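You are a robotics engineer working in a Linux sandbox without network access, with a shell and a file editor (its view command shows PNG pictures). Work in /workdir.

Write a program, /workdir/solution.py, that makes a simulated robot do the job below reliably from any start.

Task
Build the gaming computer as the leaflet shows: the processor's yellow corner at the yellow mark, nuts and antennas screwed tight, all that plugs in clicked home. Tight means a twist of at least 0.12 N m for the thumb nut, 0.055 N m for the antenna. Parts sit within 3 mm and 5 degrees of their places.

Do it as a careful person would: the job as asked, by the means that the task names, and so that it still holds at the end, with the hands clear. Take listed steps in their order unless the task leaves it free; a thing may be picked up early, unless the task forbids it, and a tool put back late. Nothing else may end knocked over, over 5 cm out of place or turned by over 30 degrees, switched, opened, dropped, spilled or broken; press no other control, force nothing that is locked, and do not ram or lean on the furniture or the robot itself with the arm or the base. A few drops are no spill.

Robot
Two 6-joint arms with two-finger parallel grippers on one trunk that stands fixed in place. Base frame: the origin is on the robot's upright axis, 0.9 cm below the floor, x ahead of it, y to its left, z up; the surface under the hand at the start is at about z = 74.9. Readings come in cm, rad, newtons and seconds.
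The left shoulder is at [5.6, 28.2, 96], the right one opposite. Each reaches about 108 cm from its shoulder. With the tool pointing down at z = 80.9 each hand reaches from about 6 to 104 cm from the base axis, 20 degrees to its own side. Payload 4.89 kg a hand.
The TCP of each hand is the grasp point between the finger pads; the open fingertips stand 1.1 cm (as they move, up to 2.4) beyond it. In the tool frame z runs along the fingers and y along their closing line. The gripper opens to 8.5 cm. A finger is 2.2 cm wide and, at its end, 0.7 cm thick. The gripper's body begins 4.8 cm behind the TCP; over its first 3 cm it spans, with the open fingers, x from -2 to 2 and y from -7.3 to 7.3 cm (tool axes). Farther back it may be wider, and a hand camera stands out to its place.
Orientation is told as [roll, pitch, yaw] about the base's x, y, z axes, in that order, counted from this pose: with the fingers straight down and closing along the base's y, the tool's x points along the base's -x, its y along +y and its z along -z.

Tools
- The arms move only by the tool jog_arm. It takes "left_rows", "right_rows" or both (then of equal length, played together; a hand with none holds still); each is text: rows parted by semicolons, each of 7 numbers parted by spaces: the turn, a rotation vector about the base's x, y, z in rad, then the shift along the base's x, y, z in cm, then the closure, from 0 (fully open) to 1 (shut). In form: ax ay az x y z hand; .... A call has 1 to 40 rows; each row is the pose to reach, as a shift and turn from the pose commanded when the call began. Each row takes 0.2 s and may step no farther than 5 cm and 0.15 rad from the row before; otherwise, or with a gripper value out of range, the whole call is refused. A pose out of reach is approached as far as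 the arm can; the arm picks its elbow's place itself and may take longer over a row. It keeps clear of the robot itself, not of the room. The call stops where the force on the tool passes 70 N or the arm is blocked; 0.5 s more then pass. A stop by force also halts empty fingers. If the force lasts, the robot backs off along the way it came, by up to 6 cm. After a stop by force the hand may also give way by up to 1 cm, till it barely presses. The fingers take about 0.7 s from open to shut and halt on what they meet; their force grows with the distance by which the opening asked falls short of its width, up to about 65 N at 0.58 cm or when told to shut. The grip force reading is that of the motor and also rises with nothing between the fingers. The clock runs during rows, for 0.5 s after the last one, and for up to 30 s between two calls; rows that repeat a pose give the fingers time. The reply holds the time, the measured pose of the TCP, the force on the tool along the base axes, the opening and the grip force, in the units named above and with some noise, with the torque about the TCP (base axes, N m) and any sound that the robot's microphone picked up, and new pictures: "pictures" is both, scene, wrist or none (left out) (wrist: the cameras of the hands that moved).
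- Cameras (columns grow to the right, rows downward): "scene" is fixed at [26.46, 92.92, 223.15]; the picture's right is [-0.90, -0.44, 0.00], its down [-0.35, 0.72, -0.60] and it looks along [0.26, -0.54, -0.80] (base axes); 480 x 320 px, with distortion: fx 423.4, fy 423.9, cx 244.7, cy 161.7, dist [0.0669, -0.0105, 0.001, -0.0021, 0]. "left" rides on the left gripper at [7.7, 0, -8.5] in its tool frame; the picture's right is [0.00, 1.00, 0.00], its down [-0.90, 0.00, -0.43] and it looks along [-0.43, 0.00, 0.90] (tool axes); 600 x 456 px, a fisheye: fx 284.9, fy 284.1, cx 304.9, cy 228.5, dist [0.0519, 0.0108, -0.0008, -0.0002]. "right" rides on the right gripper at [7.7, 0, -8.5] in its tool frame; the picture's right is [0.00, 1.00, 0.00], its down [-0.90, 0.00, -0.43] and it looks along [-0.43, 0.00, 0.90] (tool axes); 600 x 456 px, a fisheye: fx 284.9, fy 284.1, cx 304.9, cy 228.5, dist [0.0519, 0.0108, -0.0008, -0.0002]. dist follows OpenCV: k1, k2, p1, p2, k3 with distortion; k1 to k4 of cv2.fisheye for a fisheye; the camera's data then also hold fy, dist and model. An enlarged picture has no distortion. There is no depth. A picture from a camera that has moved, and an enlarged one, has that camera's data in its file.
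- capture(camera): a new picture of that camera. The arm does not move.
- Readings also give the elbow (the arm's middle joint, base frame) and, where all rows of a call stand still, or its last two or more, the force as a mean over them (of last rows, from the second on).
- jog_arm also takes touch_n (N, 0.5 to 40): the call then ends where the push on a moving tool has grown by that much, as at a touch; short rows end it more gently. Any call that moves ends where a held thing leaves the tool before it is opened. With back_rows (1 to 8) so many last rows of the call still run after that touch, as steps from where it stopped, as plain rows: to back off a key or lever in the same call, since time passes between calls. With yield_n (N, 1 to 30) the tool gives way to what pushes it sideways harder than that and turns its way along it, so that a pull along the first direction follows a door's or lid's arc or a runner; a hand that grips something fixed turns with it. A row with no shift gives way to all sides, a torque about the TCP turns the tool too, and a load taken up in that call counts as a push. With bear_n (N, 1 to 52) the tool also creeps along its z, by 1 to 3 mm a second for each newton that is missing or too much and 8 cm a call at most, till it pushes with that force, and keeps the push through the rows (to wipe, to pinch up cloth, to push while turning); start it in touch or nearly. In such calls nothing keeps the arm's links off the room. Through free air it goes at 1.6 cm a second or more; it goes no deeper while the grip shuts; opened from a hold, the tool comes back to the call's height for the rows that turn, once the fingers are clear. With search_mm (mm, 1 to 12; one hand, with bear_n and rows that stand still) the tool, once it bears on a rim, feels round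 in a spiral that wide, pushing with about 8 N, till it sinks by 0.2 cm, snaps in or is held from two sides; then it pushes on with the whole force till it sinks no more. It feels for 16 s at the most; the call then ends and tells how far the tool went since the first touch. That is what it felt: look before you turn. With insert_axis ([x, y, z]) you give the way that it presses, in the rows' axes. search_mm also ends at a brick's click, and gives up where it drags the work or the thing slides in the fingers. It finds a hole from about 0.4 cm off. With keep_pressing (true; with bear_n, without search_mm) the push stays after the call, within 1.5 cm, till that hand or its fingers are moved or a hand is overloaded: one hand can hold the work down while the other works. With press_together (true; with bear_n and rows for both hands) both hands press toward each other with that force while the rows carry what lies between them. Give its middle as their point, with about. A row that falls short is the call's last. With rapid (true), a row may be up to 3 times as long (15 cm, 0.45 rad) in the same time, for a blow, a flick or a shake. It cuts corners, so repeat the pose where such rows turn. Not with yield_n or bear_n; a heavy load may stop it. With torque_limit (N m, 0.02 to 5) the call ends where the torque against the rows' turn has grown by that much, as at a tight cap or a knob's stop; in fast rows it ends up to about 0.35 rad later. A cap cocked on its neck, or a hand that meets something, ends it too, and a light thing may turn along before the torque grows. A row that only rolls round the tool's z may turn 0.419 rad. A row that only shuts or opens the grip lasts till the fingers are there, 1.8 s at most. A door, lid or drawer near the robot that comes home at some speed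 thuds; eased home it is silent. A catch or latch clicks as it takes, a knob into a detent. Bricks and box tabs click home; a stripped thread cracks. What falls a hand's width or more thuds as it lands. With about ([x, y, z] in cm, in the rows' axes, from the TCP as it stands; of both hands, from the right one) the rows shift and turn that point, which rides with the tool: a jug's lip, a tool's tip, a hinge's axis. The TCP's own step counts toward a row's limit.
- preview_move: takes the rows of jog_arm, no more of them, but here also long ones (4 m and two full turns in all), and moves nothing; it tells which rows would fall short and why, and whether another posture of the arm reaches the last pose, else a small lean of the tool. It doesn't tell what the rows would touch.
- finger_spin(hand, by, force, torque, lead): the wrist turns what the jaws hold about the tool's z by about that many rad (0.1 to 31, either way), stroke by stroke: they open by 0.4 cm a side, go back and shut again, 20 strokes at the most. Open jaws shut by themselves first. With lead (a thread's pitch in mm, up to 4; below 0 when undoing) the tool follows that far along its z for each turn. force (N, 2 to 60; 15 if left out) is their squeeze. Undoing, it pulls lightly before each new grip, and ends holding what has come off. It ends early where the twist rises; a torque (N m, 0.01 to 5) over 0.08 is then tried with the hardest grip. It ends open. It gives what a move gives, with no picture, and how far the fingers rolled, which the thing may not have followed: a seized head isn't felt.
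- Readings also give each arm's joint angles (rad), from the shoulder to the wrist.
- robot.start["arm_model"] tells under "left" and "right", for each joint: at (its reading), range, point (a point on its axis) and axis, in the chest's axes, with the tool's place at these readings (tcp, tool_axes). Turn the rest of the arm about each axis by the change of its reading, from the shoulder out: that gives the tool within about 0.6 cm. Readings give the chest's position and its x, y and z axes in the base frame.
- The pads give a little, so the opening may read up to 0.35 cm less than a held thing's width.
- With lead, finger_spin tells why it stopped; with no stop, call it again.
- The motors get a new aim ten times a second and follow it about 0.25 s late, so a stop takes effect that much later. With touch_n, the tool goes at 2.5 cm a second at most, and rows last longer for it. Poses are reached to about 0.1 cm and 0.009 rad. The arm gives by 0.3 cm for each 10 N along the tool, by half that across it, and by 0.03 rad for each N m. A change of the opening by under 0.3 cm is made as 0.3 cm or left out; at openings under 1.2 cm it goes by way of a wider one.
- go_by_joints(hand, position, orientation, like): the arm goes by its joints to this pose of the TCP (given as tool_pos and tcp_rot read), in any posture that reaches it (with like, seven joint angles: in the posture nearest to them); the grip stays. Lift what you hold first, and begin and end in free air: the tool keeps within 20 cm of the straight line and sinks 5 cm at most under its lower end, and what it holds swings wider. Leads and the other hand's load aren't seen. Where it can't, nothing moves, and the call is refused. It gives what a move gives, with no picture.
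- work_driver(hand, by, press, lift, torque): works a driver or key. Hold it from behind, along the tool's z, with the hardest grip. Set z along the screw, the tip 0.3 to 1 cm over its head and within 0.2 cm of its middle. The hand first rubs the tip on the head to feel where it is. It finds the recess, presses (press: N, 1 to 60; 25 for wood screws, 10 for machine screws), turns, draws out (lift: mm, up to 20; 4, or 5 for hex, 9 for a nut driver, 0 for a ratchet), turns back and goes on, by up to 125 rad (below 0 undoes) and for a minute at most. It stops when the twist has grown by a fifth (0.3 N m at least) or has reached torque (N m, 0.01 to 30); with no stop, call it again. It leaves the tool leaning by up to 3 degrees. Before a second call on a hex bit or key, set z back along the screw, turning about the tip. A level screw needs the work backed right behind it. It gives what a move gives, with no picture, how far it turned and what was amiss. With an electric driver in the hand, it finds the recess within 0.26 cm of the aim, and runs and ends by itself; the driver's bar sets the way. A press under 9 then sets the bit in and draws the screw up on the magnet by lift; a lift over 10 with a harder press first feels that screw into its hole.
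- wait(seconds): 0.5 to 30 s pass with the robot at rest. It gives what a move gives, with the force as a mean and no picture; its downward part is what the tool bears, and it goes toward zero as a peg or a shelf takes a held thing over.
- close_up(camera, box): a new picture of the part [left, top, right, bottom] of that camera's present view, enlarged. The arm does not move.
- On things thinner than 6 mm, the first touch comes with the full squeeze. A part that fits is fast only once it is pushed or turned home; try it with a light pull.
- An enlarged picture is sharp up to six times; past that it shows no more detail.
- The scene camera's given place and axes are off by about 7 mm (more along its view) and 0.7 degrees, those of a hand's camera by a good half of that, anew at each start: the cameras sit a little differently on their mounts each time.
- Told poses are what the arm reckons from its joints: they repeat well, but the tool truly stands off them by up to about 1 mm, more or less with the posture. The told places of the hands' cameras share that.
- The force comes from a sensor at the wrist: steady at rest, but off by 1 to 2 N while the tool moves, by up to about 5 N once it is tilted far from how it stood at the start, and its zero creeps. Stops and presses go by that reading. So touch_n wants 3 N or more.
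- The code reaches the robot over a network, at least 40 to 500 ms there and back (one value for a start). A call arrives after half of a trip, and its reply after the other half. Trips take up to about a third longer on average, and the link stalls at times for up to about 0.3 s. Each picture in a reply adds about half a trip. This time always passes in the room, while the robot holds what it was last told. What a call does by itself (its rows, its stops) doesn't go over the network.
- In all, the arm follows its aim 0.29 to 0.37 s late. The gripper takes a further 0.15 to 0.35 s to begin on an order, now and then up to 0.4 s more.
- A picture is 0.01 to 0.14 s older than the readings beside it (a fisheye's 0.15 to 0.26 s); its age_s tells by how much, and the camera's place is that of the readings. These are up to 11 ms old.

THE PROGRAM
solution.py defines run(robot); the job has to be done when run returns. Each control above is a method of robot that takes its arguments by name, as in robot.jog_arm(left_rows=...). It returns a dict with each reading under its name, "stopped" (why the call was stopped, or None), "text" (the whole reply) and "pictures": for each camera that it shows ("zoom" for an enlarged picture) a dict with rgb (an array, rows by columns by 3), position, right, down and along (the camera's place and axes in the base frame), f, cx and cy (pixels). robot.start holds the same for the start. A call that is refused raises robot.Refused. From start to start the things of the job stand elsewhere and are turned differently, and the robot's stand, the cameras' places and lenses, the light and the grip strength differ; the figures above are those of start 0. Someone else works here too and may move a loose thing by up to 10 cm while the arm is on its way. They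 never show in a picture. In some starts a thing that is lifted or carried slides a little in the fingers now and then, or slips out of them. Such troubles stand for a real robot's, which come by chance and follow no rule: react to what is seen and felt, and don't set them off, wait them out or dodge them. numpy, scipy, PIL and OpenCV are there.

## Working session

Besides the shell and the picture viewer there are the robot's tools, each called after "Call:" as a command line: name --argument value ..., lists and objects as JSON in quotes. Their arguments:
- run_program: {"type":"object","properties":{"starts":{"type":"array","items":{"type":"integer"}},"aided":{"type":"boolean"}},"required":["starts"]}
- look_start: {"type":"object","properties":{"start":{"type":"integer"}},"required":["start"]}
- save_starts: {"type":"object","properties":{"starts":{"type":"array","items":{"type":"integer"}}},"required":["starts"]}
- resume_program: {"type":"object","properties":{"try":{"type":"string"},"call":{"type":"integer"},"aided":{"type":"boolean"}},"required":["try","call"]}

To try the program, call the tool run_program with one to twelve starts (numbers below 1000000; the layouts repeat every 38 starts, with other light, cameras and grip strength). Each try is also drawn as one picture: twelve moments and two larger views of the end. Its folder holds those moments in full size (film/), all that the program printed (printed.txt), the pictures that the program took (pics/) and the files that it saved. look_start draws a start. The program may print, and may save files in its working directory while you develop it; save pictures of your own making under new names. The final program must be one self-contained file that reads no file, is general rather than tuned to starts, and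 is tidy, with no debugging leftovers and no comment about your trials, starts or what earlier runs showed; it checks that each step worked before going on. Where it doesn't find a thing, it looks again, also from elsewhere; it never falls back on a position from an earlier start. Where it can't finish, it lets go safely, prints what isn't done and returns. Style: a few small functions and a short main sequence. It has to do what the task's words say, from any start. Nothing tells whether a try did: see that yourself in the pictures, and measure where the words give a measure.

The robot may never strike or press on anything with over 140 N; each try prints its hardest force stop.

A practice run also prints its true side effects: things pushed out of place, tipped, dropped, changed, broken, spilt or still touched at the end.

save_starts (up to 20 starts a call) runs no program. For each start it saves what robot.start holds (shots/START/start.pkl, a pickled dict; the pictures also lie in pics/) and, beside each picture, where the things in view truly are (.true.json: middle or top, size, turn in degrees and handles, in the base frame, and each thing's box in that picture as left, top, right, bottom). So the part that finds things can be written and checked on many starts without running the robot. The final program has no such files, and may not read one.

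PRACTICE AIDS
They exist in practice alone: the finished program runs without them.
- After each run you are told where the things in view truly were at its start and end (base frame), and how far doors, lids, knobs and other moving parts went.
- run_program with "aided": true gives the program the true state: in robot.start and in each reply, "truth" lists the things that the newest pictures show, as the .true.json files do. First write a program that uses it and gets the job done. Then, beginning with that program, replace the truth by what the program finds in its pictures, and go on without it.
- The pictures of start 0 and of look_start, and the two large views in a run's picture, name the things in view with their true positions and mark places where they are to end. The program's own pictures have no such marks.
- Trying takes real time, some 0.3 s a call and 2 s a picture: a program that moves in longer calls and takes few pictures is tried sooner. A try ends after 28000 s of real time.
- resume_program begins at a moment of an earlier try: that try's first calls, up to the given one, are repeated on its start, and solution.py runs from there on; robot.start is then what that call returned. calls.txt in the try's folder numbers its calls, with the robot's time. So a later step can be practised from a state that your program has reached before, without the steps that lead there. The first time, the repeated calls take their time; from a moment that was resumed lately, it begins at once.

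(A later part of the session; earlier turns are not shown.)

```bash
cd /workdir && cat src/f_vision.py src/g_bench.py src/d_world.py
```

```text
# ------------------------------------------------------------------------------------------------------ vision

DIRECTIONS = 8


def hue_plane(rgb):
    """A colour's place in the plane of hue and saturation, and the logarithm of its brightness."""
    red, green, blue = np.moveaxis(np.asarray(rgb, np.float32), -1, 0)
    value = np.maximum(np.maximum(red, green), blue) + 12
    return np.stack([red - (green + blue) / 2, 0.87 * (green - blue)], -1) / value[..., None], np.log(value)


class View:
    """An enlarged picture from a hand's camera, with the boxes of the arms that may hide things in it."""

    def __init__(self, picture, arm, blockers):
        self.rgb, self.arm, self.blockers, self.told = picture["rgb"], arm, blockers, camera_pose(picture)
        self.focal, self.middle = picture["f"], np.array([picture["cx"], picture["cy"]])
        self.size = np.array(self.rgb.shape[1::-1])
        self.image = cv2.GaussianBlur(np.sqrt(self.rgb.astype(np.float32) + 12), (0, 0), 0.8)
        self.grain = max(0.12, 2 * float(np.median(norm(np.diff(self.image[::4], axis=1)))))

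    @property
    def pose(self):
        return self.told @ self.arm.lens

    @property
    def tool(self):
        return self.told @ inv(self.arm.mount)

    def pixels(self, points):
        """Where points, given in the camera's axes, are in the picture."""
        zoom = self.focal / np.maximum(points[..., 2], 1)
        return np.stack([self.middle[axis] + zoom * points[..., axis] for axis in (0, 1)], -1)

    def shows(self, pixels):
        inside = (pixels > 4) & (pixels < self.size - 5)
        return inside[..., 0] & inside[..., 1]

    def evidence(self):
        """For each named colour and each direction of an edge, how much every pixel speaks for it."""
        hue, light = hue_plane(cv2.GaussianBlur(self.rgb, (0, 0), 0.8))
        layers = []
        for colour in COLOURS.values():
            own_hue, own_light = hue_plane(colour)
            tint = hue - own_hue
            paler = dot(tint, own_hue / max(norm(own_hue), 0.2))
            miss = (dot(tint, tint) - 0.6 * paler ** 2) / 0.13 ** 2 + (light - own_light) ** 2 / 0.5 ** 2
            likely = np.exp(-miss / 2)
            layers.append(np.minimum(np.log(0.35 + 0.65 * likely / min(likely.mean() + 0.01, 0.2)), 1.5))
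        slopes = [cv2.Sobel(self.image, -1, *order) / 8 for order in ((1, 0), (0, 1))]
        strength = dot(slopes[0], slopes[0]) + dot(slopes[1], slopes[1])
        for angle in np.arange(DIRECTIONS) * np.pi / DIRECTIONS:
            across = float(np.cos(angle)) * slopes[1] - float(np.sin(angle)) * slopes[0]
            layers.append((dot(across, across) / (strength + 1e-9)) ** 8 * strength / (strength + self.grain ** 2))
        free = np.ones(self.rgb.shape[:2], np.float32)
        for outline in corners(carry(inv(self.pose), self.blockers)[:, None]):
            if outline[:, 2].min() > 1:
                cv2.fillConvexPoly(free, cv2.convexHull(self.pixels(outline).astype(np.int32)), 0)
        return np.array(layers, np.float32), free

    def softened(self, blur):
        """The evidence at a size that forgives a miss of so many pixels, and the factor that it was shrunk by."""
        layers, free = self.evidence
        shrink, soft = min(1, 1.2 / blur), []
        for index, layer in enumerate(layers):
            if index >= len(COLOURS):
                layer = cv2.dilate(layer, np.ones((2 * round(blur / 2) + 1,) * 2, np.uint8))
                layer = layer - 0.7 * cv2.blur(layer, (int(12 * blur) + 9,) * 2)
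            small = cv2.resize(layer * free, None, fx=shrink, fy=shrink, interpolation=cv2.INTER_AREA)
            soft.append(cv2.GaussianBlur(small, (0, 0), 0.8))
        return np.array(soft), shrink

    def crossings(self, pixels, tangents, reach):
        """Across each model edge: the offsets of the picture's edges and their strengths, in half pixels' steps."""
        normals, offsets = tangents[:, ::-1] * [-1, 1], np.arange(-reach - 1, reach + 1.1, 0.5)
        lines = pixels[:, None] + offsets[:, None] * normals[:, None]
        a, b, c, d = (cv2.remap(self.image, (lines + s * tangents[:, None]).astype(np.float32), None, cv2.INTER_LINEAR,
                                borderMode=cv2.BORDER_REPLICATE) for s in (-3, -1, 1, 3))
        profile, along = (a + b + c + d) / 4, norm(a + b - c - d)[:, 2:-2] / 8
        slope = norm(profile[:, 2:] - profile[:, :-2])
        before, peak, after = slope[:, :-2], slope[:, 1:-1], slope[:, 2:]
        fine = np.clip(0.25 * (before - after) / (before + after - 2 * peak - 1e-6), -0.25, 0.25)
        clear, parallel = (peak ** 2 / (peak ** 2 + other ** 2 + 1e-9) for other in (self.grain, along))
        return offsets[2:-2] + fine, (peak > before) * (peak >= after) * clear * parallel ** 6


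def outlined(edges):
    """Which edge samples, given in a camera's axes, are creases that face it or lie on the outline."""
    a, b = dot(edges[..., 0, :], edges[..., 2, :]) < 0, dot(edges[..., 0, :], edges[..., 3, :]) < 0
    bend = dot(edges[..., 2, :], edges[..., 3, :]) / dot(edges[..., 2, :], edges[..., 2, :])
    return np.where((bend > 0.5) & (bend < 0.999), a ^ b, a | b)


def bare(shape):
    """Edge and skin samples without those that the shape itself covers."""
    axes = shape.cores[:, 1:] / dot(shape.cores[:, 1:], shape.cores[:, 1:])[..., None]

    def outside(points):
        return (abs(np.tensordot(points, axes, (1, 2)) - dot(shape.cores[:, :1], axes)).max(2) > 0.99).all(1)

    open_edges = outside(shape.edges[:, 0] + 0.05 * shape.edges[:, 3])
    open_skin = np.all([outside(shape.skin[:, 0] + d * unit(shape.skin[:, 1])) for d in (0.05, 0.35, 0.7)], 0)
    return shape.edges[open_edges], shape.skin[open_skin], shape.colours[open_skin]


def likeness(views, shape, poses, slack, samples=120):
    """How well the shape's colours and edges fit the pictures at each pose, give or take slack cm."""
    edges, skin, colours = bare(shape)
    area = norm(skin[:, 1])
    area /= np.sqrt((colours[:, None] == colours) @ area)
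    chosen = RANDOM.choice(len(skin), samples, p=area / area.sum())
    skin, colours = skin[chosen], np.array([list(COLOURS).index(name) for name in colours[chosen]])
    edges = edges[RANDOM.permutation(len(edges))[:samples]]
    sums = np.zeros((2, 2, len(poses)))
    for view in views:
        local = (inv(view.pose) @ poses).astype(np.float32)
        layers, shrink = view.softened(max(slack * view.focal / np.median(norm(local[:, :3, 3])), 1))

        def tally(layer, pixels, counts):
            cells = np.clip((pixels + 0.5) * shrink, 0, np.array(layers.shape[:0:-1]) - 1)
            column, row = cells.astype(int).transpose(2, 0, 1)
            inside = counts & view.shows(pixels)
            return (layers[layer, row, column] * inside).sum(1), (inside.sum(1) + counts.sum(1)) / 2 + 1

        for part in np.array_split(np.arange(len(poses)), len(poses) * samples // 200000 + 1):
            faces, lines = carry(local[part], skin.astype(np.float32)), carry(local[part], edges.astype(np.float32))
            sums[0][:, part] += tally(colours, view.pixels(faces[:, :, 0]), dot(faces[:, :, 0], faces[:, :, 1]) < 0)
            pixels = view.pixels(lines[:, :, 0])
            run = view.pixels(lines[:, :, 0] + 0.1 * lines[:, :, 1]) - pixels
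            direction = np.rint(np.arctan2(run[..., 1], run[..., 0]) * DIRECTIONS / np.pi).astype(int) % DIRECTIONS
            sums[1][:, part] += tally(len(COLOURS) + direction, pixels, outlined(lines))
    return sums[0, 0] / sums[0, 1] + 3 * sums[1, 0] / sums[1, 1]


def search(views, shape, poses, jitter, tries=2400, axes=None):
    """The likeliest poses near a coarse set of guesses, best first, with their scores. jitter: how far off a guess
    may be, as a shift along and a turn about the axes, by default the base's, and a change of size."""
    middle, slack = corners(shape.solids).mean(0), max(jitter[:3])
    scores = likeness(views, shape, poses, slack)
    for share, each in ((1, 40), (0.6, 80), (0.35, 160), (0.2, 300), (0.1, 480)):
        poses = np.repeat(poses[np.resize(np.argsort(-scores), tries // each), None], each, 1)
        change = RANDOM.normal(size=poses.shape[:2] + (7,)) * np.multiply(jitter, share)
        change[:, 0] = 0
        if axes is not None:
            change[..., :6] = change[..., :6] @ np.kron(np.eye(2), axes[:3, :3].T)
        poses = about(poses[..., :3, :3] @ middle + poses[..., :3, 3], change) @ poses
        poses[..., :3, :3] *= 1 + change[..., 6, None, None]
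        scores = likeness(views, shape, poses.reshape(-1, 4, 4), 0.6 * share * slack, 300).reshape(len(poses), -1)
        poses, scores = poses[np.arange(len(poses)), scores.argmax(1)], scores.max(1)
    return poses[np.argsort(-scores)], np.sort(scores)[::-1]


def rounded_off(edges, radii, creases):
    """Where edge samples, given in a camera's axes, appear when the edges are rounded."""
    corner, aside = unit(edges[:, 2:]).sum(1), unit(np.cross(edges[:, 0], edges[:, 1]))
    outward = np.where(creases[:, None], unit(corner), aside * np.sign(dot(aside, corner))[:, None])
    return edges[:, 0] + radii[:, None] * (outward - corner)


def edge_rows(view, shape, blockers, place, nudged):
    """The model's visible edge samples in one picture: pixels, tangents, and how they move with each unknown."""
    edges = carry(place, shape.edges)
    facing = dot(edges[:, :1], edges[:, 2:]) < 0
    crisp = ~facing.all(1) | (shape.radii * view.focal < 5 * edges[:, 0, 2])
    seen = np.nonzero(outlined(edges) & crisp & view.shows(view.pixels(edges[:, 0])) & (edges[:, 0, 2] > 2))[0]
    proud = edges[:, 0] + 0.03 * (edges[:, 2:] * facing[..., None]).sum(1)
    solids = np.concatenate([carry(place, shape.cores), carry(inv(view.pose), blockers)])
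    seen = seen[~hidden(proud[seen], np.zeros(3), solids)]
    points, pixels = shape.edges[seen, 0], view.pixels(edges[seen, 0])
    tangents = unit(view.pixels(edges[seen, 0] + 0.01 * edges[seen, 1]) - pixels)
    slopes = np.array([dot(view.pixels(apply(T, points)) - pixels, tangents[:, ::-1] * [-1, 1]) for T in nudged]).T
    doubt = np.hypot(0.7, 0.02 * view.focal / edges[seen, 0, 2])
    return view.pixels(rounded_off(edges[seen], shape.radii[seen], facing[seen].all(1))), tangents, slopes, doubt


def leverage(slopes):
    """Weights for edge samples, by which the few that alone tell of an unknown count for more."""
    weights = dot(slopes @ inv(slopes.T @ slopes / len(slopes) + np.eye(slopes.shape[1])), slopes) + 1
    return weights / weights.sum()


def settle(offsets, strengths, slopes, doubt, x, starts):
    """From each start, the nearest step of the unknowns that puts the model's edges on the pictures' edges.
    Returns the steps, best first, and the share of the edges that each of them finds."""
    rows, weights, steps = np.arange(len(slopes)), leverage(slopes), starts
    products = (slopes[:, :, None] * slopes[:, None]).reshape(len(slopes), -1)
    rounds = ((3, 150), (1.7, 80), (1.2, 40), (0.9, 20)) if len(starts) > 1 else ((1.3, 1), (0.9, 1), (0.9, 1))
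    for width, kept in rounds:
        blur = 2 * width * float(np.median(doubt))
        near, pull = (np.pad(cv2.GaussianBlur(table, (0, 1), blur, borderType=cv2.BORDER_CONSTANT), ((0, 0), (1, 1)))
                      for table in (strengths, strengths * offsets))
        pull, near = pull / (near + 1e-9), np.minimum(2.5 * blur * near, 1)
        for last in (False, False, False, True):
            columns = np.clip(2 * steps @ slopes.T + near.shape[1] / 2, 0, near.shape[1] - 1).astype(int)
            shares = near[rows, columns] @ weights
            best = np.argsort(0.002 * dot(x + steps, x + steps) - shares)[:kept]
            steps, shares, columns = steps[best], shares[best], columns[best]
            if not last:
                trust = 0.15 * near[rows, columns] / (near[rows, columns] + 0.15) / doubt ** 2
                normal = (trust @ products).reshape(-1, len(x), len(x)) + np.eye(len(x))
                steps = np.linalg.solve(normal, ((trust * pull[rows, columns]) @ slopes - x)[..., None])[..., 0]
    return steps, near[rows, columns] ** 3 @ weights


def fit(sightings, places, sigma):
    """Fits unknowns, each near zero within its sigma, so that model edges lie on the pictures' edges.

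    sightings: (view, shape, boxes that may hide it). places(x): each shape's pose in its camera's axes.
    Returns the unknowns and the share of the model's edges that were found."""
    x, nudges = np.zeros(len(sigma)), 0.01 * np.eye(len(sigma))
    for spreads in ((1.2, 0.6, 0.3), (0.5,), ()):
        variants = np.array([places((x + nudge) * sigma) for nudge in nudges])
        rows = [(sighting[0], *edge_rows(*sighting, T, variants[:, n]))
                for n, (sighting, T) in enumerate(zip(sightings, places(x * sigma)))]
        rows = [row for row in rows if len(row[1])]
        if sum(len(row[1]) for row in rows) < 12:
            return x * sigma, 0.0
        slopes, doubt = 100 * np.vstack([row[3] for row in rows]), np.hstack([row[4] for row in rows])
        reach = int(np.clip(3 * max(spreads, default=0) * np.percentile(norm(slopes), 80), 10, 120))
        offsets, strengths = map(np.vstack, zip(*(row[0].crossings(*row[1:3], reach) for row in rows)))
        steps = np.zeros((1, len(x)))
        for width in spreads:
            jumps = RANDOM.normal(size=(1500, len(x))) * RANDOM.random((1500, 1))
            jumps *= RANDOM.random(jumps.shape) < 0.7
            starts = np.vstack([steps, steps[RANDOM.integers(len(steps), size=1500)] + 2 * width * jumps])
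            some = slice(None, None, len(slopes) // 700 + 1)
            steps = settle(offsets[some], strengths[some], slopes[some], doubt[some], x, starts)[0]
        steps, shares = settle(offsets, strengths, slopes, doubt, x, steps[:1])
        x = x + steps[0]
    return x * sigma, float(shares[0])


# ------------------------------------------------------------------------------------------------------- bench

class Bench:
    """The robot, and what it knows of the things on the table."""

    def __init__(self, robot):
        self.robot, self.arms = robot, [Arm(robot, "left"), Arm(robot, "right")]
        self.frame, self.trays, self.parts, self.things = None, [], [], []

    def other(self, arm):
        return self.arms[arm is self.arms[0]]

    def nearest(self, point):
        return min(self.arms, key=lambda arm: norm(arm.base - point))

    def displaced(self):
        """A tray that has yet to be put back, if any."""
        return next((tray for tray in self.trays if norm(tray.aside) > 2.5), None)

    def obstacles(self, *but):
        table = box(30, 250, -150, 150, 0, self.frame.pose[2, 3] if self.frame else 0)[None]
        return np.concatenate([table] + [thing.solids for thing in self.things if thing not in but])

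    def ground(self, points, *but):
        """The height of the highest known surface at each of these points."""
        solids = self.obstacles(*but)
        offsets = (points[:, None] - solids[:, 0]) * [1, 1, 0]
        under = (abs(dot(offsets[:, :, None], solids[:, 1:])) <= dot(solids[:, 1:], solids[:, 1:])).all(2)
        return (under * (solids[:, 0, 2] + abs(solids[:, 1:, 2]).sum(1))).max(1)

    def inland(self, points, beyond=0):
        """How far points lie within the stretch of table that the frame and the trays, and so much behind, take up."""
        outline = np.vstack([corners(self.frame.solids)] + [corners(tray.solids) - tray.aside + depth * tray.pose[:3, 1]
                                                            for tray in self.trays for depth in (0, beyond)])
        sides = ConvexHull(outline[:, :2]).equations
        return -(points[..., :2] @ sides[:, :2].T + sides[:, 2]).max(-1)

    def scattered(self, margin):
        """Points all over that stretch of table, so far within it."""
        points = self.frame.pose[:3, 3] + RANDOM.uniform(-1, 1, (1500, 3)) * [25, 45, 0]
        return points[self.inland(points) > margin]

    def move(self, thing, place):
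        """Notes a thing's new pose; what sits in it goes along."""
        for part in self.parts:
            if part.holder is thing:
                part.pose = place @ inv(thing.pose) @ part.pose
        thing.pose, thing.aside = place, thing.aside + thing.jostled * (place - thing.pose)[:3, 3]
        for arm in self.arms:
            if arm.load is thing:
                arm.hold = inv(arm.tool) @ place

    def look(self, arm, points, margin=1.0):
        """An enlarged picture of some points and of so many cm around them."""
        lens = self.robot.start["pictures"][arm.side]
        local = apply(inv(arm.tool @ arm.mount @ arm.lens), points)
        angle = np.arctan2(norm(local[:, :2]), local[:, 2])[:, None]
        pixels = [lens["cx"], lens["cy"]] + lens["f"] * unit(local[:, :2]) * (angle + lens["dist"][0] * angle ** 3)
        border = margin * lens["f"] / norm(local)[:, None]
        size = np.array(lens["rgb"].shape[1::-1])
        low, high = np.clip([(pixels - border).min(0), (pixels + border).max(0)], 0, size)
        half = np.clip((high - low) / 2, max(50, 0.3 * max(high - low)), 220)
        middle = np.clip((low + high) / 2, half, size - half)
        reply = self.robot.close_up(camera=arm.side, box=[int(side) for side in (*middle - half, *middle + half)])
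        return View(reply["pictures"]["zoom"], arm, np.concatenate([each.body for each in self.arms]))

    def room(self, arm, tools, enough):
        """How far the arm and its load stay from everything else at each of these poses."""
        solids = arm.solids(tools)
        if arm.load:
            solids = np.concatenate([solids, carry(tools @ arm.hold, arm.load.shape.solids)], 1)
        return np.minimum(clearance(solids, self.obstacles(arm.load), enough),
                          clearance(solids, self.other(arm).body, 2 * enough) / 2)

    def route(self, arm, goal):
        """A free way to a pose, as straight as can be, else the way that the arm came; None if there is none."""
        ends = arm.posture(np.array([arm.aim, goal]))
        margins = self.room(arm, np.array([arm.aim, goal]), 2.5) - 0.15
        lifts = [(0, 0), (3, 3), (6, 6), (10, 10), (15, 15), (22, 22), *RANDOM.uniform(0, 28, (80, 2))]
        for attempt, lift in enumerate(lifts):
            vias = ends.copy()
            vias[:, 2] += lift
            if attempt == 6:
                vias = arm.vias[::-1]
            elif attempt > 6:
                vias += RANDOM.normal(size=(2, 6)) * [0.1, 8, 0, 0.2, 0.2, 0.3] * RANDOM.uniform(0, 1.3, (2, 1))
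                vias = np.array([vias[0], vias.mean(0) + RANDOM.uniform(0, 1, 6) * [0, -25, 12, 0, 0, 0], vias[1]])
            tools = arm.path([ends[0], *in_reach(vias)[:3 * attempt], ends[1]])
            needed = np.minimum(*(margin + 0.3 * norm((tools - end)[:, :2, 3]) + 3 * gap(tools, end)[1]
                                  for margin, end in zip(margins, (arm.aim, goal))))
            reachable = arm.spare(tools).min() > min(arm.spare(arm.aim), 0) - 1
            if reachable and (self.room(arm, tools, 2.5) >= np.minimum(needed, 2.4)).all():
                arm.vias = vias
                return tools
        return None

    def travel(self, arm, goal):
        tools = self.route(arm, goal)
        if tools is None:
            raise Trouble(f"the {arm.side} arm has no free way")
        stopped = arm.jog([*tools, goal])
        if stopped:
            back = tools[max(np.dot((1, 20), gap(tools, arm.tool)).argmin() - 3, 0)::-1]
            arm.line(back[0])
            arm.jog(back)
            raise Trouble(f"the {arm.side} arm was stopped on its way: {stopped}", cost=12)
        if np.any(np.greater(gap(arm.tool, goal), (0.15, 0.02))):
            arm.aim = arm.tool

    def park(self, arm):
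        aside = pose([42, 52 * arm.sign, 112]) @ DOWN
        if gap(arm.aim, aside)[0] > 1:
            self.travel(arm, aside)

    def viewpoints(self, arm, target, distance, slant):
        """Free poses of the tool from which its camera sees a point from above, past the fingers."""
        count = 500
        lean = unit(RANDOM.normal(size=(count, 3)) * [1, 1, 0]) * slant * RANDOM.random((count, 1)) ** 0.5
        eye = arm.mount[:3, 3] + distance * unit(Z - 0.2 * X)
        tools = pose(target, lean) @ yawed(RANDOM.uniform(-np.pi, np.pi, count)) @ DOWN @ pose(-eye)
        tools = tools[arm.spare(tools) > 1]
        return tools[self.room(arm, tools, 3) >= 3] if len(tools) else tools


# ------------------------------------------------------------------------------------------------------ things

class Thing:
    """Anything on the table. aside: how far the robot itself has moved it from its place."""

    def __init__(self, name, shape, scale, place):
        self.name, self.shape, self.scale, self.pose = name, shape.moved(scaling(scale)), scale, place
        self.size = np.ptp(corners(self.shape.solids), axis=0)
        self.middle = corners(self.shape.solids).min(0) + self.size / 2
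        self.holder, self.lost, self.jostled, self.aside = None, False, False, np.zeros(3)

    @property
    def centre(self):
        return apply(self.pose, self.middle)

    @property
    def solids(self):
        return carry(self.pose, self.shape.solids)

    @property
    def top(self):
        return corners(self.solids)[:, 2].max()


class Part(Thing):
    """A thing to be mounted. holder: the tray, arm or frame that has it now. base: what its seat is on."""

    def __init__(self, name, kind, holder, nest, base, seat):
        super().__init__(name, kind.shape, holder.scale, holder.pose @ pose(np.multiply(nest, holder.scale)))
        self.kind, self.holder, self.base, self.seat = kind, holder, base, pose(np.multiply(seat, holder.scale))
        self.turns = yawed(np.arange(kind.turns) * 2 * np.pi / kind.turns)
        self.flip = about(self.middle, np.r_[0, 0, 0, kind.mistaken] * np.pi)
        self.lost, self.strayed, self.fast = kind is GRAPHICS_CARD, False, False
        self.tries = self.setbacks = 0

    def whim(self, count=None):
        """Random extra costs, so that a plan that keeps failing gives way to another."""
        return 1.5 * np.clip(self.setbacks - 1, 0, 4) * RANDOM.random(count)

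    @property
    def home(self):
        return self.base.pose @ self.seat

    @property
    def offset(self):
        """How far it is from its seat: sideways, upward and in angle."""
        local = inv(self.home) @ self.pose
        angle = np.arccos(min(local[2, 2], 1)) if self.kind.torque else gap(local, self.turns)[1].min()
        return norm(local[:2, 3]), local[2, 3], angle

    @property
    def seated(self):
        limits = 0.5 if self.kind.torque else 0.27, self.kind.rests + 0.15, 0.05 if self.size[2] < 2 else 0.09
        return np.all(np.less(self.offset, limits))
```

```bash
cd /workdir && cat src/c_arm.py src/e_plan.py; cat dev/x_dbg.py dev/blob.py dev/mont.py
```

```text
# -------------------------------------------------------------------------------------------------------- arms

UPPER_ARM, FOREARM, SIDE_STEP, WRIST, HAND = 42.5, 39.2, 13.4, 10.0, 24.2
STRETCH, WIDEST, SLACK, DRIFT = UPPER_ARM + FOREARM - 0.6, 8.5, 0.7, 0.007


def camera_pose(picture):
    return from_axes(picture["right"], picture["down"], picture["along"], picture["position"])


def in_reach(postures):
    """These postures, drawn in as far as the arm's length asks."""
    postures = np.array(postures)
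    postures[..., 1] = np.clip(postures[..., 1], 22, np.sqrt(STRETCH ** 2 - postures[..., 2] ** 2))
    return postures


class Arm:
    """One arm. Its posture is told by six numbers: the azimuth of the arm's plane, the wrist's radius and height
    in that plane, and the wrist's pitch, swing and roll."""

    def __init__(self, robot, side):
        self.robot, self.side, self.sign = robot, side, 1 if side == "left" else -1
        self.base = np.array([6, 42 * self.sign, 96.0])
        self.load = self.hold = self.grip = None
        self.clicks = self.push = 0
        self.read(robot.start)
        self.aim, self.opening, self.vias = self.tool, WIDEST, np.zeros((0, 6))
        self.mount, self.lens = inv(self.tool) @ camera_pose(robot.start["pictures"][side]), np.eye(4)

    def read(self, reply):
        turn = Rotation.from_euler("xyz", reply[self.side + "_tcp_rot"]).as_rotvec()
        self.tool = pose(reply[self.side + "_tool_pos"], turn) @ DOWN
        self.width, self.squeeze = reply[self.side + "_gripper_width"], reply[self.side + "_finger_force"]
        self.force, self.torque = np.array([reply[self.side + "_force"], reply[self.side + "_wrist_torque"]])
        self.clicks += "snap" in str(reply.get("heard"))
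        if self.load:
            self.load.pose = self.tool @ self.hold
            if not self.holds(self.grip):
                self.load.pose = pose(-60 * Z) @ self.load.pose  # out of the way until it is found
                self.load.holder = self.load = None
                self.aim = self.tool
                raise Trouble("it slipped out of the fingers")
        return reply

    def holds(self, grip):
        return self.squeeze > 5 and max(grip.width - 0.6, 0.3) < self.width < grip.width + 0.4

    def twist(self, point):
        """The torque on the tool about the upright through a point."""
        return (self.torque + np.cross(self.tool[:3, 3] - point, self.force) / 100)[2]

    def posture(self, tool):
        wrist = tool[..., :3, 3] - HAND * tool[..., :3, 2] - self.base
        radius = np.sqrt(np.maximum(dot(wrist[..., :2], wrist[..., :2]) - SIDE_STEP ** 2, 1))
        azimuth = np.arctan2(wrist[..., 1], wrist[..., 0]) + self.sign * np.arctan2(SIDE_STEP, radius)
        local = pose(turn=-azimuth[..., None] * Z) @ tool @ DOWN
        dip, swing, roll = Rotation.from_matrix(local[..., :3, :3]).as_euler("YXZ").T
        radius, height = radius - WRIST * np.cos(dip), wrist[..., 2] + WRIST * np.sin(dip)
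        return np.stack([azimuth, radius, height, -dip, swing, roll], -1)

    def wrist_pose(self, posture, pitch):
        azimuth, radius, height = posture.T[:3, ..., None]
        place = radius * X - self.sign * SIDE_STEP * Y + height * Z
        return pose(self.base, azimuth * Z) @ pose(place, -pitch[..., None] * Y)

    def tool_at(self, posture):
        swing, roll = posture.T[4:, ..., None]
        wrist = self.wrist_pose(posture, posture[..., 3])
        return wrist @ pose(WRIST * X, swing * X) @ pose(-HAND * Z, roll * Z) @ DOWN

    def above(self, tool, height):
        return self.tool_at(in_reach(self.posture(pose(height * Z) @ tool)))

    def links(self, posture):
        """The poses of the upper arm, at the shoulder, and of the forearm, at the wrist."""
        span = np.clip(norm(posture[..., 1:3]), 5, STRETCH)
        slope = np.arctan2(posture[..., 2], posture[..., 1])
        up, down = (np.arccos((a ** 2 + span ** 2 - b ** 2) / (2 * a * span))
                    for a, b in ((UPPER_ARM, FOREARM), (FOREARM, UPPER_ARM)))
        return self.wrist_pose(posture * [1, 0, 0, 0, 0, 0], slope + up), self.wrist_pose(posture, slope - down)

    def spare(self, tool):
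        """How much reach is left at these poses; below zero where a joint would be beyond its range or the
        camera would meet the forearm."""
        posture = self.posture(tool)
        _, radius, height, pitch, swing, roll = posture.T
        camera = (inv(self.links(posture)[1]) @ tool @ self.mount)[..., :3, 3] - self.sign * SIDE_STEP * Y
        allowed = (abs(roll) < 2.97) & (abs(swing) < 1.15) & (pitch > -1) & (pitch < 1.8) & (radius > 20)
        allowed &= norm(camera - np.minimum(camera, 0) * X) > 11
        return np.where(allowed, STRETCH - np.hypot(radius, height), -9)

    def solids(self, tools, hand=None):
        """The boxes of the hand and the arm at each of these poses."""
        posture, s = self.posture(tools), self.sign
        wrist = np.array([box(-5.8, 7, -4, 4, -4, 4), box(-4, 4, 4 * s, 18.5 * s, -4, 4)])
        forearm = np.array([box(-FOREARM, 6, 8.5 * s, 18 * s, -4.4, 4.4), box(-4.4, 4.4, 6 * s, 20 * s, -6, 6)])
        upper_arm = np.array([box(0, 37, -5.5, 5.5, -5.5, 5.5), box(36, UPPER_ARM + 6, -8 * s, 18 * s, -6, 6)])
        return np.concatenate([carry(tools, gripper(self.width) if hand is None else hand),
                               carry(self.wrist_pose(posture, posture[:, 3]), wrist),
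                               *map(carry, self.links(posture), (upper_arm, forearm))], 1)

    @property
    def body(self):
        return self.solids(self.tool[None])[0]

    @property
    def pads(self):
        return self.tool @ pose((fingertip(self.width) - 1) * Z)

    def jog(self, tools, **options):
        """Plays these poses as rows, in as many calls as it takes or until a call is stopped; returns why, if so."""
        for first in range(0, len(tools), 40):
            chunk = np.array(tools[first:first + 40])
            rows = np.c_[rotvec(chunk @ inv(self.aim)), chunk[:, :3, 3] - self.aim[:3, 3],
                         np.full(len(chunk), 1 - self.opening / WIDEST)]
            text = ";".join(" ".join(f"{number:.5f}" for number in row) for row in rows)
            reply = self.read(self.robot.jog_arm(**{self.side + "_rows": text}, **options))
            distance, angle = gap(self.tool, chunk[-1])
            if reply["stopped"] or distance > 0.8 or angle > 0.06:
                self.aim = self.tool
                return reply["stopped"] or "it fell short"
            self.aim = chunk[-1]
        return None

    def line(self, goal, step=2.0, rest=1, **options):
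        """Moves the tool straight to a pose."""
        distance, angle = gap(self.aim, goal)
        count = int(max(distance / step, angle / 0.1)) + 1
        change = np.r_[goal[:3, 3] - self.aim[:3, 3], rotvec(goal @ inv(self.aim))]
        shares = np.minimum(np.arange(1, count + rest + 1) / count, 1)
        return self.jog(about(self.aim[:3, 3], np.outer(shares, change)) @ self.aim, **options)

    def shift(self, by, **options):
        return self.line(pose(by) @ self.aim, **options)

    def update_grip(self):
        self.grip = replace(self.grip, tool=inv(self.hold))

    def jaws(self, opening):
        self.opening = float(np.clip(opening, 0, WIDEST))
        return self.jog([self.aim] * 2)

    def bear(self, tools, force):
        self.jog(tools, bear_n=force, insert_axis=[0, 0, -1])
        self.aim, self.push = self.tool, force

    def press(self, force, circling=0):
        """Bears down with a force, standing still or in circles of so many cm that help a part off a rim.
        A push bends the arm outward, so the tool is drawn in to match."""
        draw = DRIFT * (force - self.push) * yawed(self.posture(self.aim)[0])[:3, 0]
        phase = np.linspace(0, 8 * np.pi, 36 if circling else 6)[:, None]
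        circle = np.c_[np.cos(phase) * X + np.sin(phase) * Y, np.sin(1.5 * phase) * Z / 16]
        change = circling * np.sin(phase / 8) * circle - np.minimum(phase / 12, 1) * np.r_[draw, 0 * Z]
        self.bear(about(self.aim[:3, 3], change) @ self.aim, force)

    def ease_off(self):
        """Ends a press, which has led the commanded pose far beyond the true one."""
        self.press(1.5)

    def let_go(self, holder):
        self.load.holder, self.load = holder, None
        self.jaws(self.width + SLACK)

    def path(self, postures):
        """The tool's poses along straight lines between postures, at most one row apart."""
        tools = []
        for start, end in zip(postures, postures[1:]):
            probe = self.tool_at(np.linspace(start, end, 13))
            distance, angle = gap(probe[:-1], probe[1:])
            count = int(12 * max(distance.max() / 4.4, angle.max() / 0.135)) + 1
            shares = np.r_[np.arange(count) + 0.5, count] / count
            tools += list(self.tool_at(start + np.outer(shares, end - start)))
        return np.array(tools)


# ------------------------------------------------------------------------------------------------------- grips

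TILTS = np.radians(np.arange(-67.5, 68, 7.5))


@dataclass
class Grips:
    """Ways to hold a part: the tool's pose in the part's axes, the width between the jaws, how deep they take it,
    what the grip costs, and whether the part can be mounted so."""
    tool: np.ndarray
    width: np.ndarray
    bite: np.ndarray
    cost: np.ndarray
    mounts: np.ndarray

    @classmethod
    def of(cls, rows):
        return cls(*map(np.array, zip(*rows)))

    def __getitem__(self, which):
        return Grips(*(values[which] for values in vars(self).values()))

    def __len__(self):
        return len(self.cost)

    def some(self, count):
        """A mixed choice that favours the cheap ones."""
        return self[np.argsort(self.cost + 8 * RANDOM.random(len(self)))[:count]]

    def hands(self):
        """The boxes of the pads once they are shut, and of the hand as it comes with the jaws a little open."""
        made = {w: np.concatenate([gripper(w + 0.2)[:4], gripper(w + SLACK)]) for w in set(self.width)}
        return np.array([made[w] for w in self.width])


def side_grips(solid, axis, out, bite, extra, mounts):
    """Grips that close along an axis of a box and come in over one of its sides."""
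    half, closing = norm(solid[1:]), np.eye(3)[axis]
    sideways, width = np.cross(closing, out), 2 * half[axis]
    room = max(half @ abs(sideways) - 1.2, 0)
    count = int(room / 1.4 + 0.3)
    for offset, tilt, sign in itertools.product(np.arange(-count, count + 1) * room / max(count, 1), TILTS, (1, -1)):
        along = np.sin(tilt) * sideways - np.cos(tilt) * out
        height = half @ abs(out) - bite + 0.5 + 0.6 * (np.cos(tilt) + abs(np.sin(tilt)))
        origin = solid[0] + offset * sideways + height * out + (1.1 - fingertip(width)) * along
        cost = (3 * tilt ** 2 + 1.2 * abs(tilt) / max(bite, 0.3) + 0.25 * offset ** 2) * (1 if mounts else 0.15)
        tool = from_axes(np.cross(sign * closing, along), sign * closing, along, origin)
        yield tool, width, bite, cost + extra, mounts and abs(tilt) < 1.1


@functools.lru_cache(None)
def grips_of(part):
    mounting = {(index, axis): (bite * part.scale, cost) for index, axis, bite, cost in part.kind.grips}
    rows, boxes = [], enumerate(part.shape.solids[:2])
    for (index, solid), axis, out in itertools.product(boxes, range(3), (X, Y, Z, -X, -Y, -Z)):
        size = 2 * norm(solid[1:])
        if out[2] > 0 and (index, axis) in mounting:
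            rows += side_grips(solid, axis, out, *mounting[index, axis], True)
        elif out[axis] == 0 and 0.4 < size[axis] < WIDEST - SLACK:
            for bite in {np.clip(size @ abs(out) - 0.25, 0.35, most) for most in (1.0, 2.0)}:
                rows += side_grips(solid, axis, out, bite, 1 / bite + 0.5 / np.delete(size, axis).min(), False)
    grips = Grips.of(rows)
    return grips[clearance(carry(grips.tool, grips.hands()), part.shape.cores, 0.1) > -0.02]


def pokes(points):
    """The shut fingertips, turned and tilted in every way, with their lowest edge at one of these points; the
    first point is preferred."""
    ways = list(side_grips(box(0, 0, 0, 0, 1, 1), 0, Z, 1, 0, True))
    return Grips.of((pose(point) @ turn @ tool, width, bite, cost + 4 * rank, mounts)
                    for rank, point in enumerate(points) for turn in yawed(np.arange(12) * np.pi / 12)
                    for tool, width, bite, cost, mounts in ways)


def from_above(tools):
    return (tools[..., 2, 2] < -0.3) & (abs(tools[..., 2, 1]) < 0.72)


def grip_costs(arm, grips, places, obstacles):
    """What each grip costs with the part at each of these places; infinite where it can't be."""
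    hands, costs = grips.hands(), np.full((len(places), len(grips)), np.inf)
    tools = places[:, None] @ grips.tool
    place, grip = np.nonzero(from_above(tools))
    if len(grip):
        tools = tools[place, grip]
        spare = np.minimum(arm.spare(tools), arm.spare(pose(3 * Z) @ tools))
        place, grip, tools, spare = (values[spare > 0] for values in (place, grip, tools, spare))
    if len(grip):
        solids = arm.solids(tools, hands[grip])
        room = np.minimum(clearance(solids[:, :10], obstacles, 0.6), clearance(solids[:, 10:], obstacles, 0.9) - 0.2)
        roll = np.maximum(abs(arm.posture(tools)[:, 5]) - 1.5, 0)
        cost = grips.cost[grip] + 0.15 * np.maximum(3 - spare, 0) ** 2 + 6 * (0.6 - room) ** 3 + 0.1 * roll ** 2
        costs[place, grip] = np.where(room > 0.08, cost, np.inf)
    return costs


def cheapest(grips, costs):
    """The grips that can be at one of the places, each at its lowest cost."""
    return replace(grips, cost=costs.min(0))[np.isfinite(costs.min(0))]


import pickle,re,time,types,traceback
np.set_printoptions(precision=2,suppress=True,linewidth=220)
CAP=7000; N=[0]; TRUTH=[]; CASES=[]
def log(*a):
    s=re.sub(r'\s+',' ',' '.join(map(str,a))).replace('[ ','[').replace(' ]',']')
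    with open('log.txt','a') as f: print(re.sub(r'(?<![\d.])0\.(?=\d)','.',s),file=f)
def true_off(thing,place):
    c=apply(place,thing.middle); L=[t for t in TRUTH if thing.name.split()[-1] in t['name'] and 'centre' in t]
    if not L: return ''
    t=min(L,key=lambda t:norm(c-t['centre'])); return 'TRUE %s tilt %s'%((t['centre']-c).round(2),t.get('tilt'))
def overlay(bench,views,thing,place,tag):
  for i,v in enumerate(views):
    im=np.ascontiguousarray(v.rgb[...,::-1]); P=inv(v.pose)@place; blockers=np.concatenate([o.solids for o in bench.things if o is not thing])
    try:
        px,tn,*_=edge_rows(v,thing.shape,np.concatenate([blockers,v.blockers]),P,[P])
        for p,t in zip(px,tn): cv2.line(im,tuple(np.rint((p-2*t)*16).astype(int).tolist()),tuple(np.rint((p+2*t)*16).astype(int).tolist()),(255,0,255),1,8,4)
    except Exception as e: pass
    cv2.imwrite('%s%04d%s_%s.jpg'%(tag,N[0],'abc'[i]*(len(views)>1),thing.name.split()[-1]),im)
def wrap(f):
    old=globals()[f.__name__[1:]]; globals()[f.__name__[1:]]=functools.wraps(old)(lambda *a,**k:f(old,*a,**k))
SC=[]
@wrap
def _placed(old,*a,**k):
    r=old(*a,**k); SC.append('%.2f'%r[1]); return r
@wrap
def _judged(old,*a,**k):
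    r=old(*a,**k); SC[-1]+='/%.2f'%r[0]; return r
def record(bench,views,thing,sigma,axes,**k):
    with open('cases.pkl','ab') as f: pickle.dump(dict(n=N[0],views=[(v.n,v.pose,v.focal,v.middle,v.blockers.astype('f4')) for v in views],name=thing.name,poses=[t.pose for t in bench.things],k=bench.frame.scale,sigma=sigma,axes=axes,truth=[t for t in TRUTH if thing.name.split()[-1] in t['name']],**k),f)
def moved(thing,A,B): return apply(B,thing.middle)-apply(A,thing.middle),np.degrees(rotvec(B@inv(A))).round(1),true_off(thing,B)
@wrap
def _watch(old,bench,views,thing,sigma,*a,**k):
    T=thing.pose; SC.clear(); record(bench,views,thing,sigma,None,kind='watch')
    try: old(bench,views,thing,sigma,*a,**k)
    finally:
        log('watch',thing.name,*SC,*moved(thing,T,thing.pose))
        if thing.lost or thing is not bench.frame: overlay(bench,views[-1:],thing,thing.pose,'w')
@wrap
def _in_grip(old,bench,arm,view,guess,doubt):
    SC.clear(); record(bench,[view],arm.load,doubt*np.array([1,.1,1,.05,.25,.05]),arm.pads,kind='grip',guess=guess); r=old(bench,arm,view,guess,doubt)
    log('in_grip',*SC,*moved(arm.load,guess,r[1])); overlay(bench,[view],arm.load,r[1],'w'); return r
SV=[]
@wrap
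def _side_view(old,bench,arm):
    SV[:]=[old(bench,arm)]; record(bench,SV,arm.load,None,arm.pads,kind='side'); return SV[0]
@wrap
def _seen_from_aside(old,bench,arm):
    SC.clear(); SV.clear(); p=arm.load; P=p.pose
    try: P=old(bench,arm); return P
    finally: log('aside',*SC,*moved(p,p.pose,P)); overlay(bench,SV,p,P,'a')
@wrap
def _spot(old,bench,views,part,middle,radius):
    record(bench,views,part,None,None,kind='spot',middle=middle); return old(bench,views,part,middle,radius)
@wrap
def _sharpen(old,bench,views,part,guess):
    SC.clear(); record(bench,views,part,None,None,kind='sharpen',guess=guess); r=old(bench,views,part,guess); log('sharpen',*SC,apply(r[1],part.middle),'up',r[1][2,:3],true_off(part,r[1])); overlay(bench,views,part,r[1],'s'); return r
@wrap
def _adjust(old,b,*a):
    SC.clear(); old(b,*a); log('adjust',*SC,'k %.4f'%b.frame.scale,true_off(b.frame,b.frame.pose))
@wrap
def _perform(old,b,p,M):
    M=list(M)
    if M: m=min(M,key=lambda m:m.cost); log('plan',m.arm.side,m.skill.__name__,'%.1f'%m.cost,'' if m.grip is None else 'z %s w %.2f'%(m.grip.tool[:3,2],m.grip.width))
    old(b,p,M)
@wrap
def _gentle_stroke(old,*a):
    r=old(*a); log('stroke %.3f'%r[1],'%.2f'%r[0],'sq %.2f'%a[-1],'g'); return r
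@wrap
def _brisk_stroke(old,*a):
    r=old(*a); log('stroke %.3f'%r[1],'%.2f'%r[0],'!' if r[1] else '-'); return r
@wrap
def _corner_turn(old,b,views,p,T):
    YL.clear(); r=old(b,views,p,T); log('corner',r,np.array(YL)); overlay(b,views[-1:],p,T,'c'); return r
YL=[]
@wrap
def _yellowness(old,*a):
    YL.append(old(*a)); return YL[-1]
_seated=Part.seated.fget
def seated(p): log('offset',np.array(p.offset),p.fast); return _seated(p)
Part.seated=property(seated)
_jog=Arm.jog
def jog(a,tools,**k):
    r=_jog(a,tools,**k); e=(a.tool-tools[-1])[:3,3]
    with open('miss.txt','a') as f: print(N[0],a.side,int(bool(k)),int(bool(r)),*e.round(3),*rotvec(a.tool@inv(tools[-1])).round(4),file=f)
    if norm(e)>.13 and not r and 'bear_n' not in k: log('miss',e)
    return r
Arm.jog=jog
@wrap
def _advance(old,b,p):
    if not any(a.load for a in b.arms): snap(b)
    try: old(b,p)
    except (Trouble,b.robot.Refused) as e: log('TROUBLE',N[0],p.name,e); raise
@wrap
def _install(old,b,p):
    if not p.fast: log('=====',p.name,N[0]); old(b,p)
_look=Bench.look
def look(b,*a,**k):
    v=_look(b,*a,**k); v.n=N[0]; return v
Bench.look=look
_press=Arm.press
def press(a,*x,**k):
    _press(a,*x,**k)
    if a.load: log('height',np.array(a.load.offset))
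Arm.press=press
class Spy:
    def __init__(s,r): s.r=r; s.start=r.start; s.Refused=r.Refused
    def __getattr__(s,n):
        def f(**k):
            r=getattr(s.r,n)(**k); N[0]+=1
            if r.get('clock',0)>CAP: raise RuntimeError('clock cap')
            if 'truth' in r: TRUTH[:]=r['truth'] if isinstance(r['truth'],list) else r['truth']['things']
            if n not in('close_up','preview_move'):
                sd=k.get('hand') or ('left' if 'left_rows' in k else 'right')
                ex={a[-11:]:b for a,b in r.items() if not re.match('left|right|chest|clock|text|pictures|truth|stop',a)}
                st=(r['stopped'] or '').replace('the force on the tool changed by as much as was asked','touch').split('; the commanded')[0].replace('stopped in ','')
                log(N[0],'%.0fs'%r['clock'],sd[0],k.get(sd+'_rows','').count(';')+1,*['%s=%s'%x for x in k.items() if 'rows' not in x[0] and x[0] not in('hand','insert_axis')],np.array(r[sd+'_tool_pos']),'F',np.array(r[sd+'_force']),'Mz',r[sd+'_wrist_torque'][2],'w',r[sd+'_gripper_width'],r[sd+'_finger_force'],st[:250],ex or '',*[l for l in r['text'].split('\n') if not re.match('left|right|chest|clock|stop|heard|the (left|right) tool went',l)])
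            return r
        return f
def snap(b):
    sp=b.robot; st=dict(start={k:v for k,v in sp.start.items() if k not in('truth','text','arm_model')},n=N[0],k=b.frame.scale,lens=[a.lens for a in b.arms],op=[a.opening for a in b.arms],aim=[a.aim for a in b.arms],poses=[t.pose for t in b.things],lk=b.things[1].scale,
       parts=[(p.fast,p.lost,p.strayed,b.things.index(p.holder) if p.holder in b.things else None) for p in b.parts])
    st['start']['pictures']={k:{a:(c.shape if a=='rgb' else c) for a,c in v.items()} for k,v in st['start']['pictures'].items()}
    with open('snaps.pkl','ab') as f: pickle.dump(st,f)
    log('snap',N[0])
B=[]
@wrap
def _look_around(old,b):
    B.append(b)
    if 'STATE' not in globals(): return old(b)
    st=STATE; k=st['k']; P=st['poses']
    b.things=[Thing('frame',FRAME,k,P[0]),Thing('leaflet',LEAFLET,st['lk'],P[1]),Thing('left tray',LEFT_TRAY,k,P[2]),Thing('right tray',RIGHT_TRAY,k,P[3])]; b.frame=b.things[0]; b.trays=b.things[2:]
    b.parts=parts_in(dict(left=b.things[2],right=b.things[3]),b.frame); b.things+=b.parts
    for p,T,(d,l,sy,h) in zip(b.parts,P[4:],st['parts']): p.pose,p.fast,p.lost,p.strayed,p.holder=T,d,l,sy,None if h is None else b.things[h]
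    for a,l,o,m in zip(b.arms,st['lens'],st['op'],st['aim']): a.lens,a.opening,a.aim,a.tool,a.width=l,o,m,m,o
@wrap
def _run(old,robot):
    sp=Spy(robot)
    if 'BLOB' in globals():
        import base64; st=globals()['STATE']=pickle.loads(base64.b64decode(BLOB)); sp.start=st['start']; N[0]=st['n']
        for v in sp.start['pictures'].values(): v['rgb']=np.zeros(v['rgb'],np.uint8)
    try: old(sp)
    except Exception: log('CRASH',traceback.format_exc()); print(traceback.format_exc()[-700:])
import sys,pickle,base64
def items(p):
    with open(p,'rb') as f:
        while True:
            try: yield pickle.load(f)
            except EOFError: return
if __name__=='__main__':
    st=[s for s in items(sys.argv[1]+'/snaps.pkl') if s['n']==int(sys.argv[2])][0]
    open('/workdir/dev/x_blob.py','w').write('BLOB=%r\n'%base64.b64encode(pickle.dumps(st)))
import sys,pickle,glob,cv2,numpy as np
def mont(fs,n,s,out='/workdir/dev/m.png'):
    ims=[]
    for f in fs:
        i=pickle.load(open(f,'rb'))['rgb'] if f.endswith('pkl') else cv2.imread(f)[...,::-1]
        k=s/max(i.shape[:2]); i=cv2.resize(i,None,fx=k,fy=k,interpolation=3); i=np.pad(i,((0,max(0,s-i.shape[0])),(0,max(0,s-i.shape[1])),(0,0)))[:s,:s].copy()
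        cv2.putText(i,f.split('/')[-1][:-4],(3,14),0,.5,(255,255,0),1); ims.append(i)
    while len(ims)%n: ims.append(ims[0]*0)
    cv2.imwrite(out,np.vstack([np.hstack(ims[i:i+n]) for i in range(0,len(ims),n)])[...,::-1])
if __name__=='__main__': mont(sys.argv[3:],int(sys.argv[1]),int(sys.argv[2]))
```

```bash
cd /workdir && grep -n close_up runs/049_start2400/calls.txt | awk '$2>1380' | awk '{printf "%s@%s ", $1,$2}' | sed 's/[0-9]*://g' | cut -c1-3500
```

```text
795@1399.9 797@1401.9 803@1415.0 805@1419.3 813@1448.7 821@1472.5 822@1472.9 824@1476.9 827@1483.4 828@1483.5 841@1514.8 843@1524.8 845@1530.3 847@1554.0 849@1561.5 851@1570.8 853@1574.1 855@1597.6 857@1605.3 859@1620.1 868@1639.8 870@1649.9 872@1654.7 874@1678.8 876@1685.7 878@1697.8 880@1706.1 882@1735.2 884@1740.7 886@1755.9 895@1776.0 897@1781.2 899@1786.9 901@1813.1 903@1821.8 905@1838.4 913@1853.0 916@1861.6 918@1870.3 920@1896.9 922@1902.2 924@1916.7 932@1931.0 935@1939.5 937@1948.2 939@1980.2 941@1986.1 943@2001.1 951@2015.3 954@2026.8 958@2042.2 960@2050.3 962@2078.8 964@2084.5 966@2099.1 974@2113.6 977@2123.2 979@2126.5 981@2152.1 983@2157.2 985@2172.8 994@2195.9 996@2204.1 999@2234.8 1001@2243.5 1003@2266.5 1011@2280.6 1014@2288.3 1016@2296.5 1018@2326.2 1020@2330.9 1022@2350.3 1030@2364.8 1033@2377.3 1035@2384.1 1039@2419.1 1041@2425.4 1043@2448.3 1051@2462.7 1054@2475.4 1056@2481.7 1060@2516.8 1062@2524.3 1064@2545.9 1072@2560.3 1075@2573.3 1077@2579.2 1081@2614.7 1084@2625.4 1086@2646.9 1094@2661.1 1097@2669.3 1099@2678.2 1101@2708.3 1103@2712.4 1105@2730.5 1113@2744.7 1116@2757.6 1118@2764.5 1122@2799.9 1124@2808.4 1126@2829.9 1134@2844.9 1137@2857.5 1139@2864.6 1143@2901.1 1145@2910.0 1147@2931.3 1155@2945.9 1158@2958.8 1160@2966.5 1164@3004.1 1166@3011.4 1168@3034.4 1176@3048.7 
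```

```bash
cd /workdir && P=runs/049_start2400/pics; python dev/mont.py 5 320 $(for n in 843 845 847 849 851 853 855 857 859 868 870 872 874 876 878 880 882 884 886 895; do echo $P/${n}_zoom.png; done)
```

```text
[ WARN:0@0.008] global loadsave.cpp:275 findDecoder imread_('runs/049_start2400/pics/843_zoom.png'): can't open/read file: check file path/integrity
Traceback (most recent call last):
  File "/workdir/dev/mont.py", line 10, in <module>
    if __name__=='__main__': mont(sys.argv[3:],int(sys.argv[1]),int(sys.argv[2]))
                             ~~~~^^^^^^^^^^^^^^^^^^^^^^^^^^^^^^^^^^^^^^^^^^^^^^^^
  File "/workdir/dev/mont.py", line 5, in mont
    i=pickle.load(open(f,'rb'))['rgb'] if f.endswith('pkl') else cv2.imread(f)[...,::-1]
                                                                 ~~~~~~~~~~~~~^^^^^^^^^^
TypeError: 'NoneType' object is not subscriptable
```

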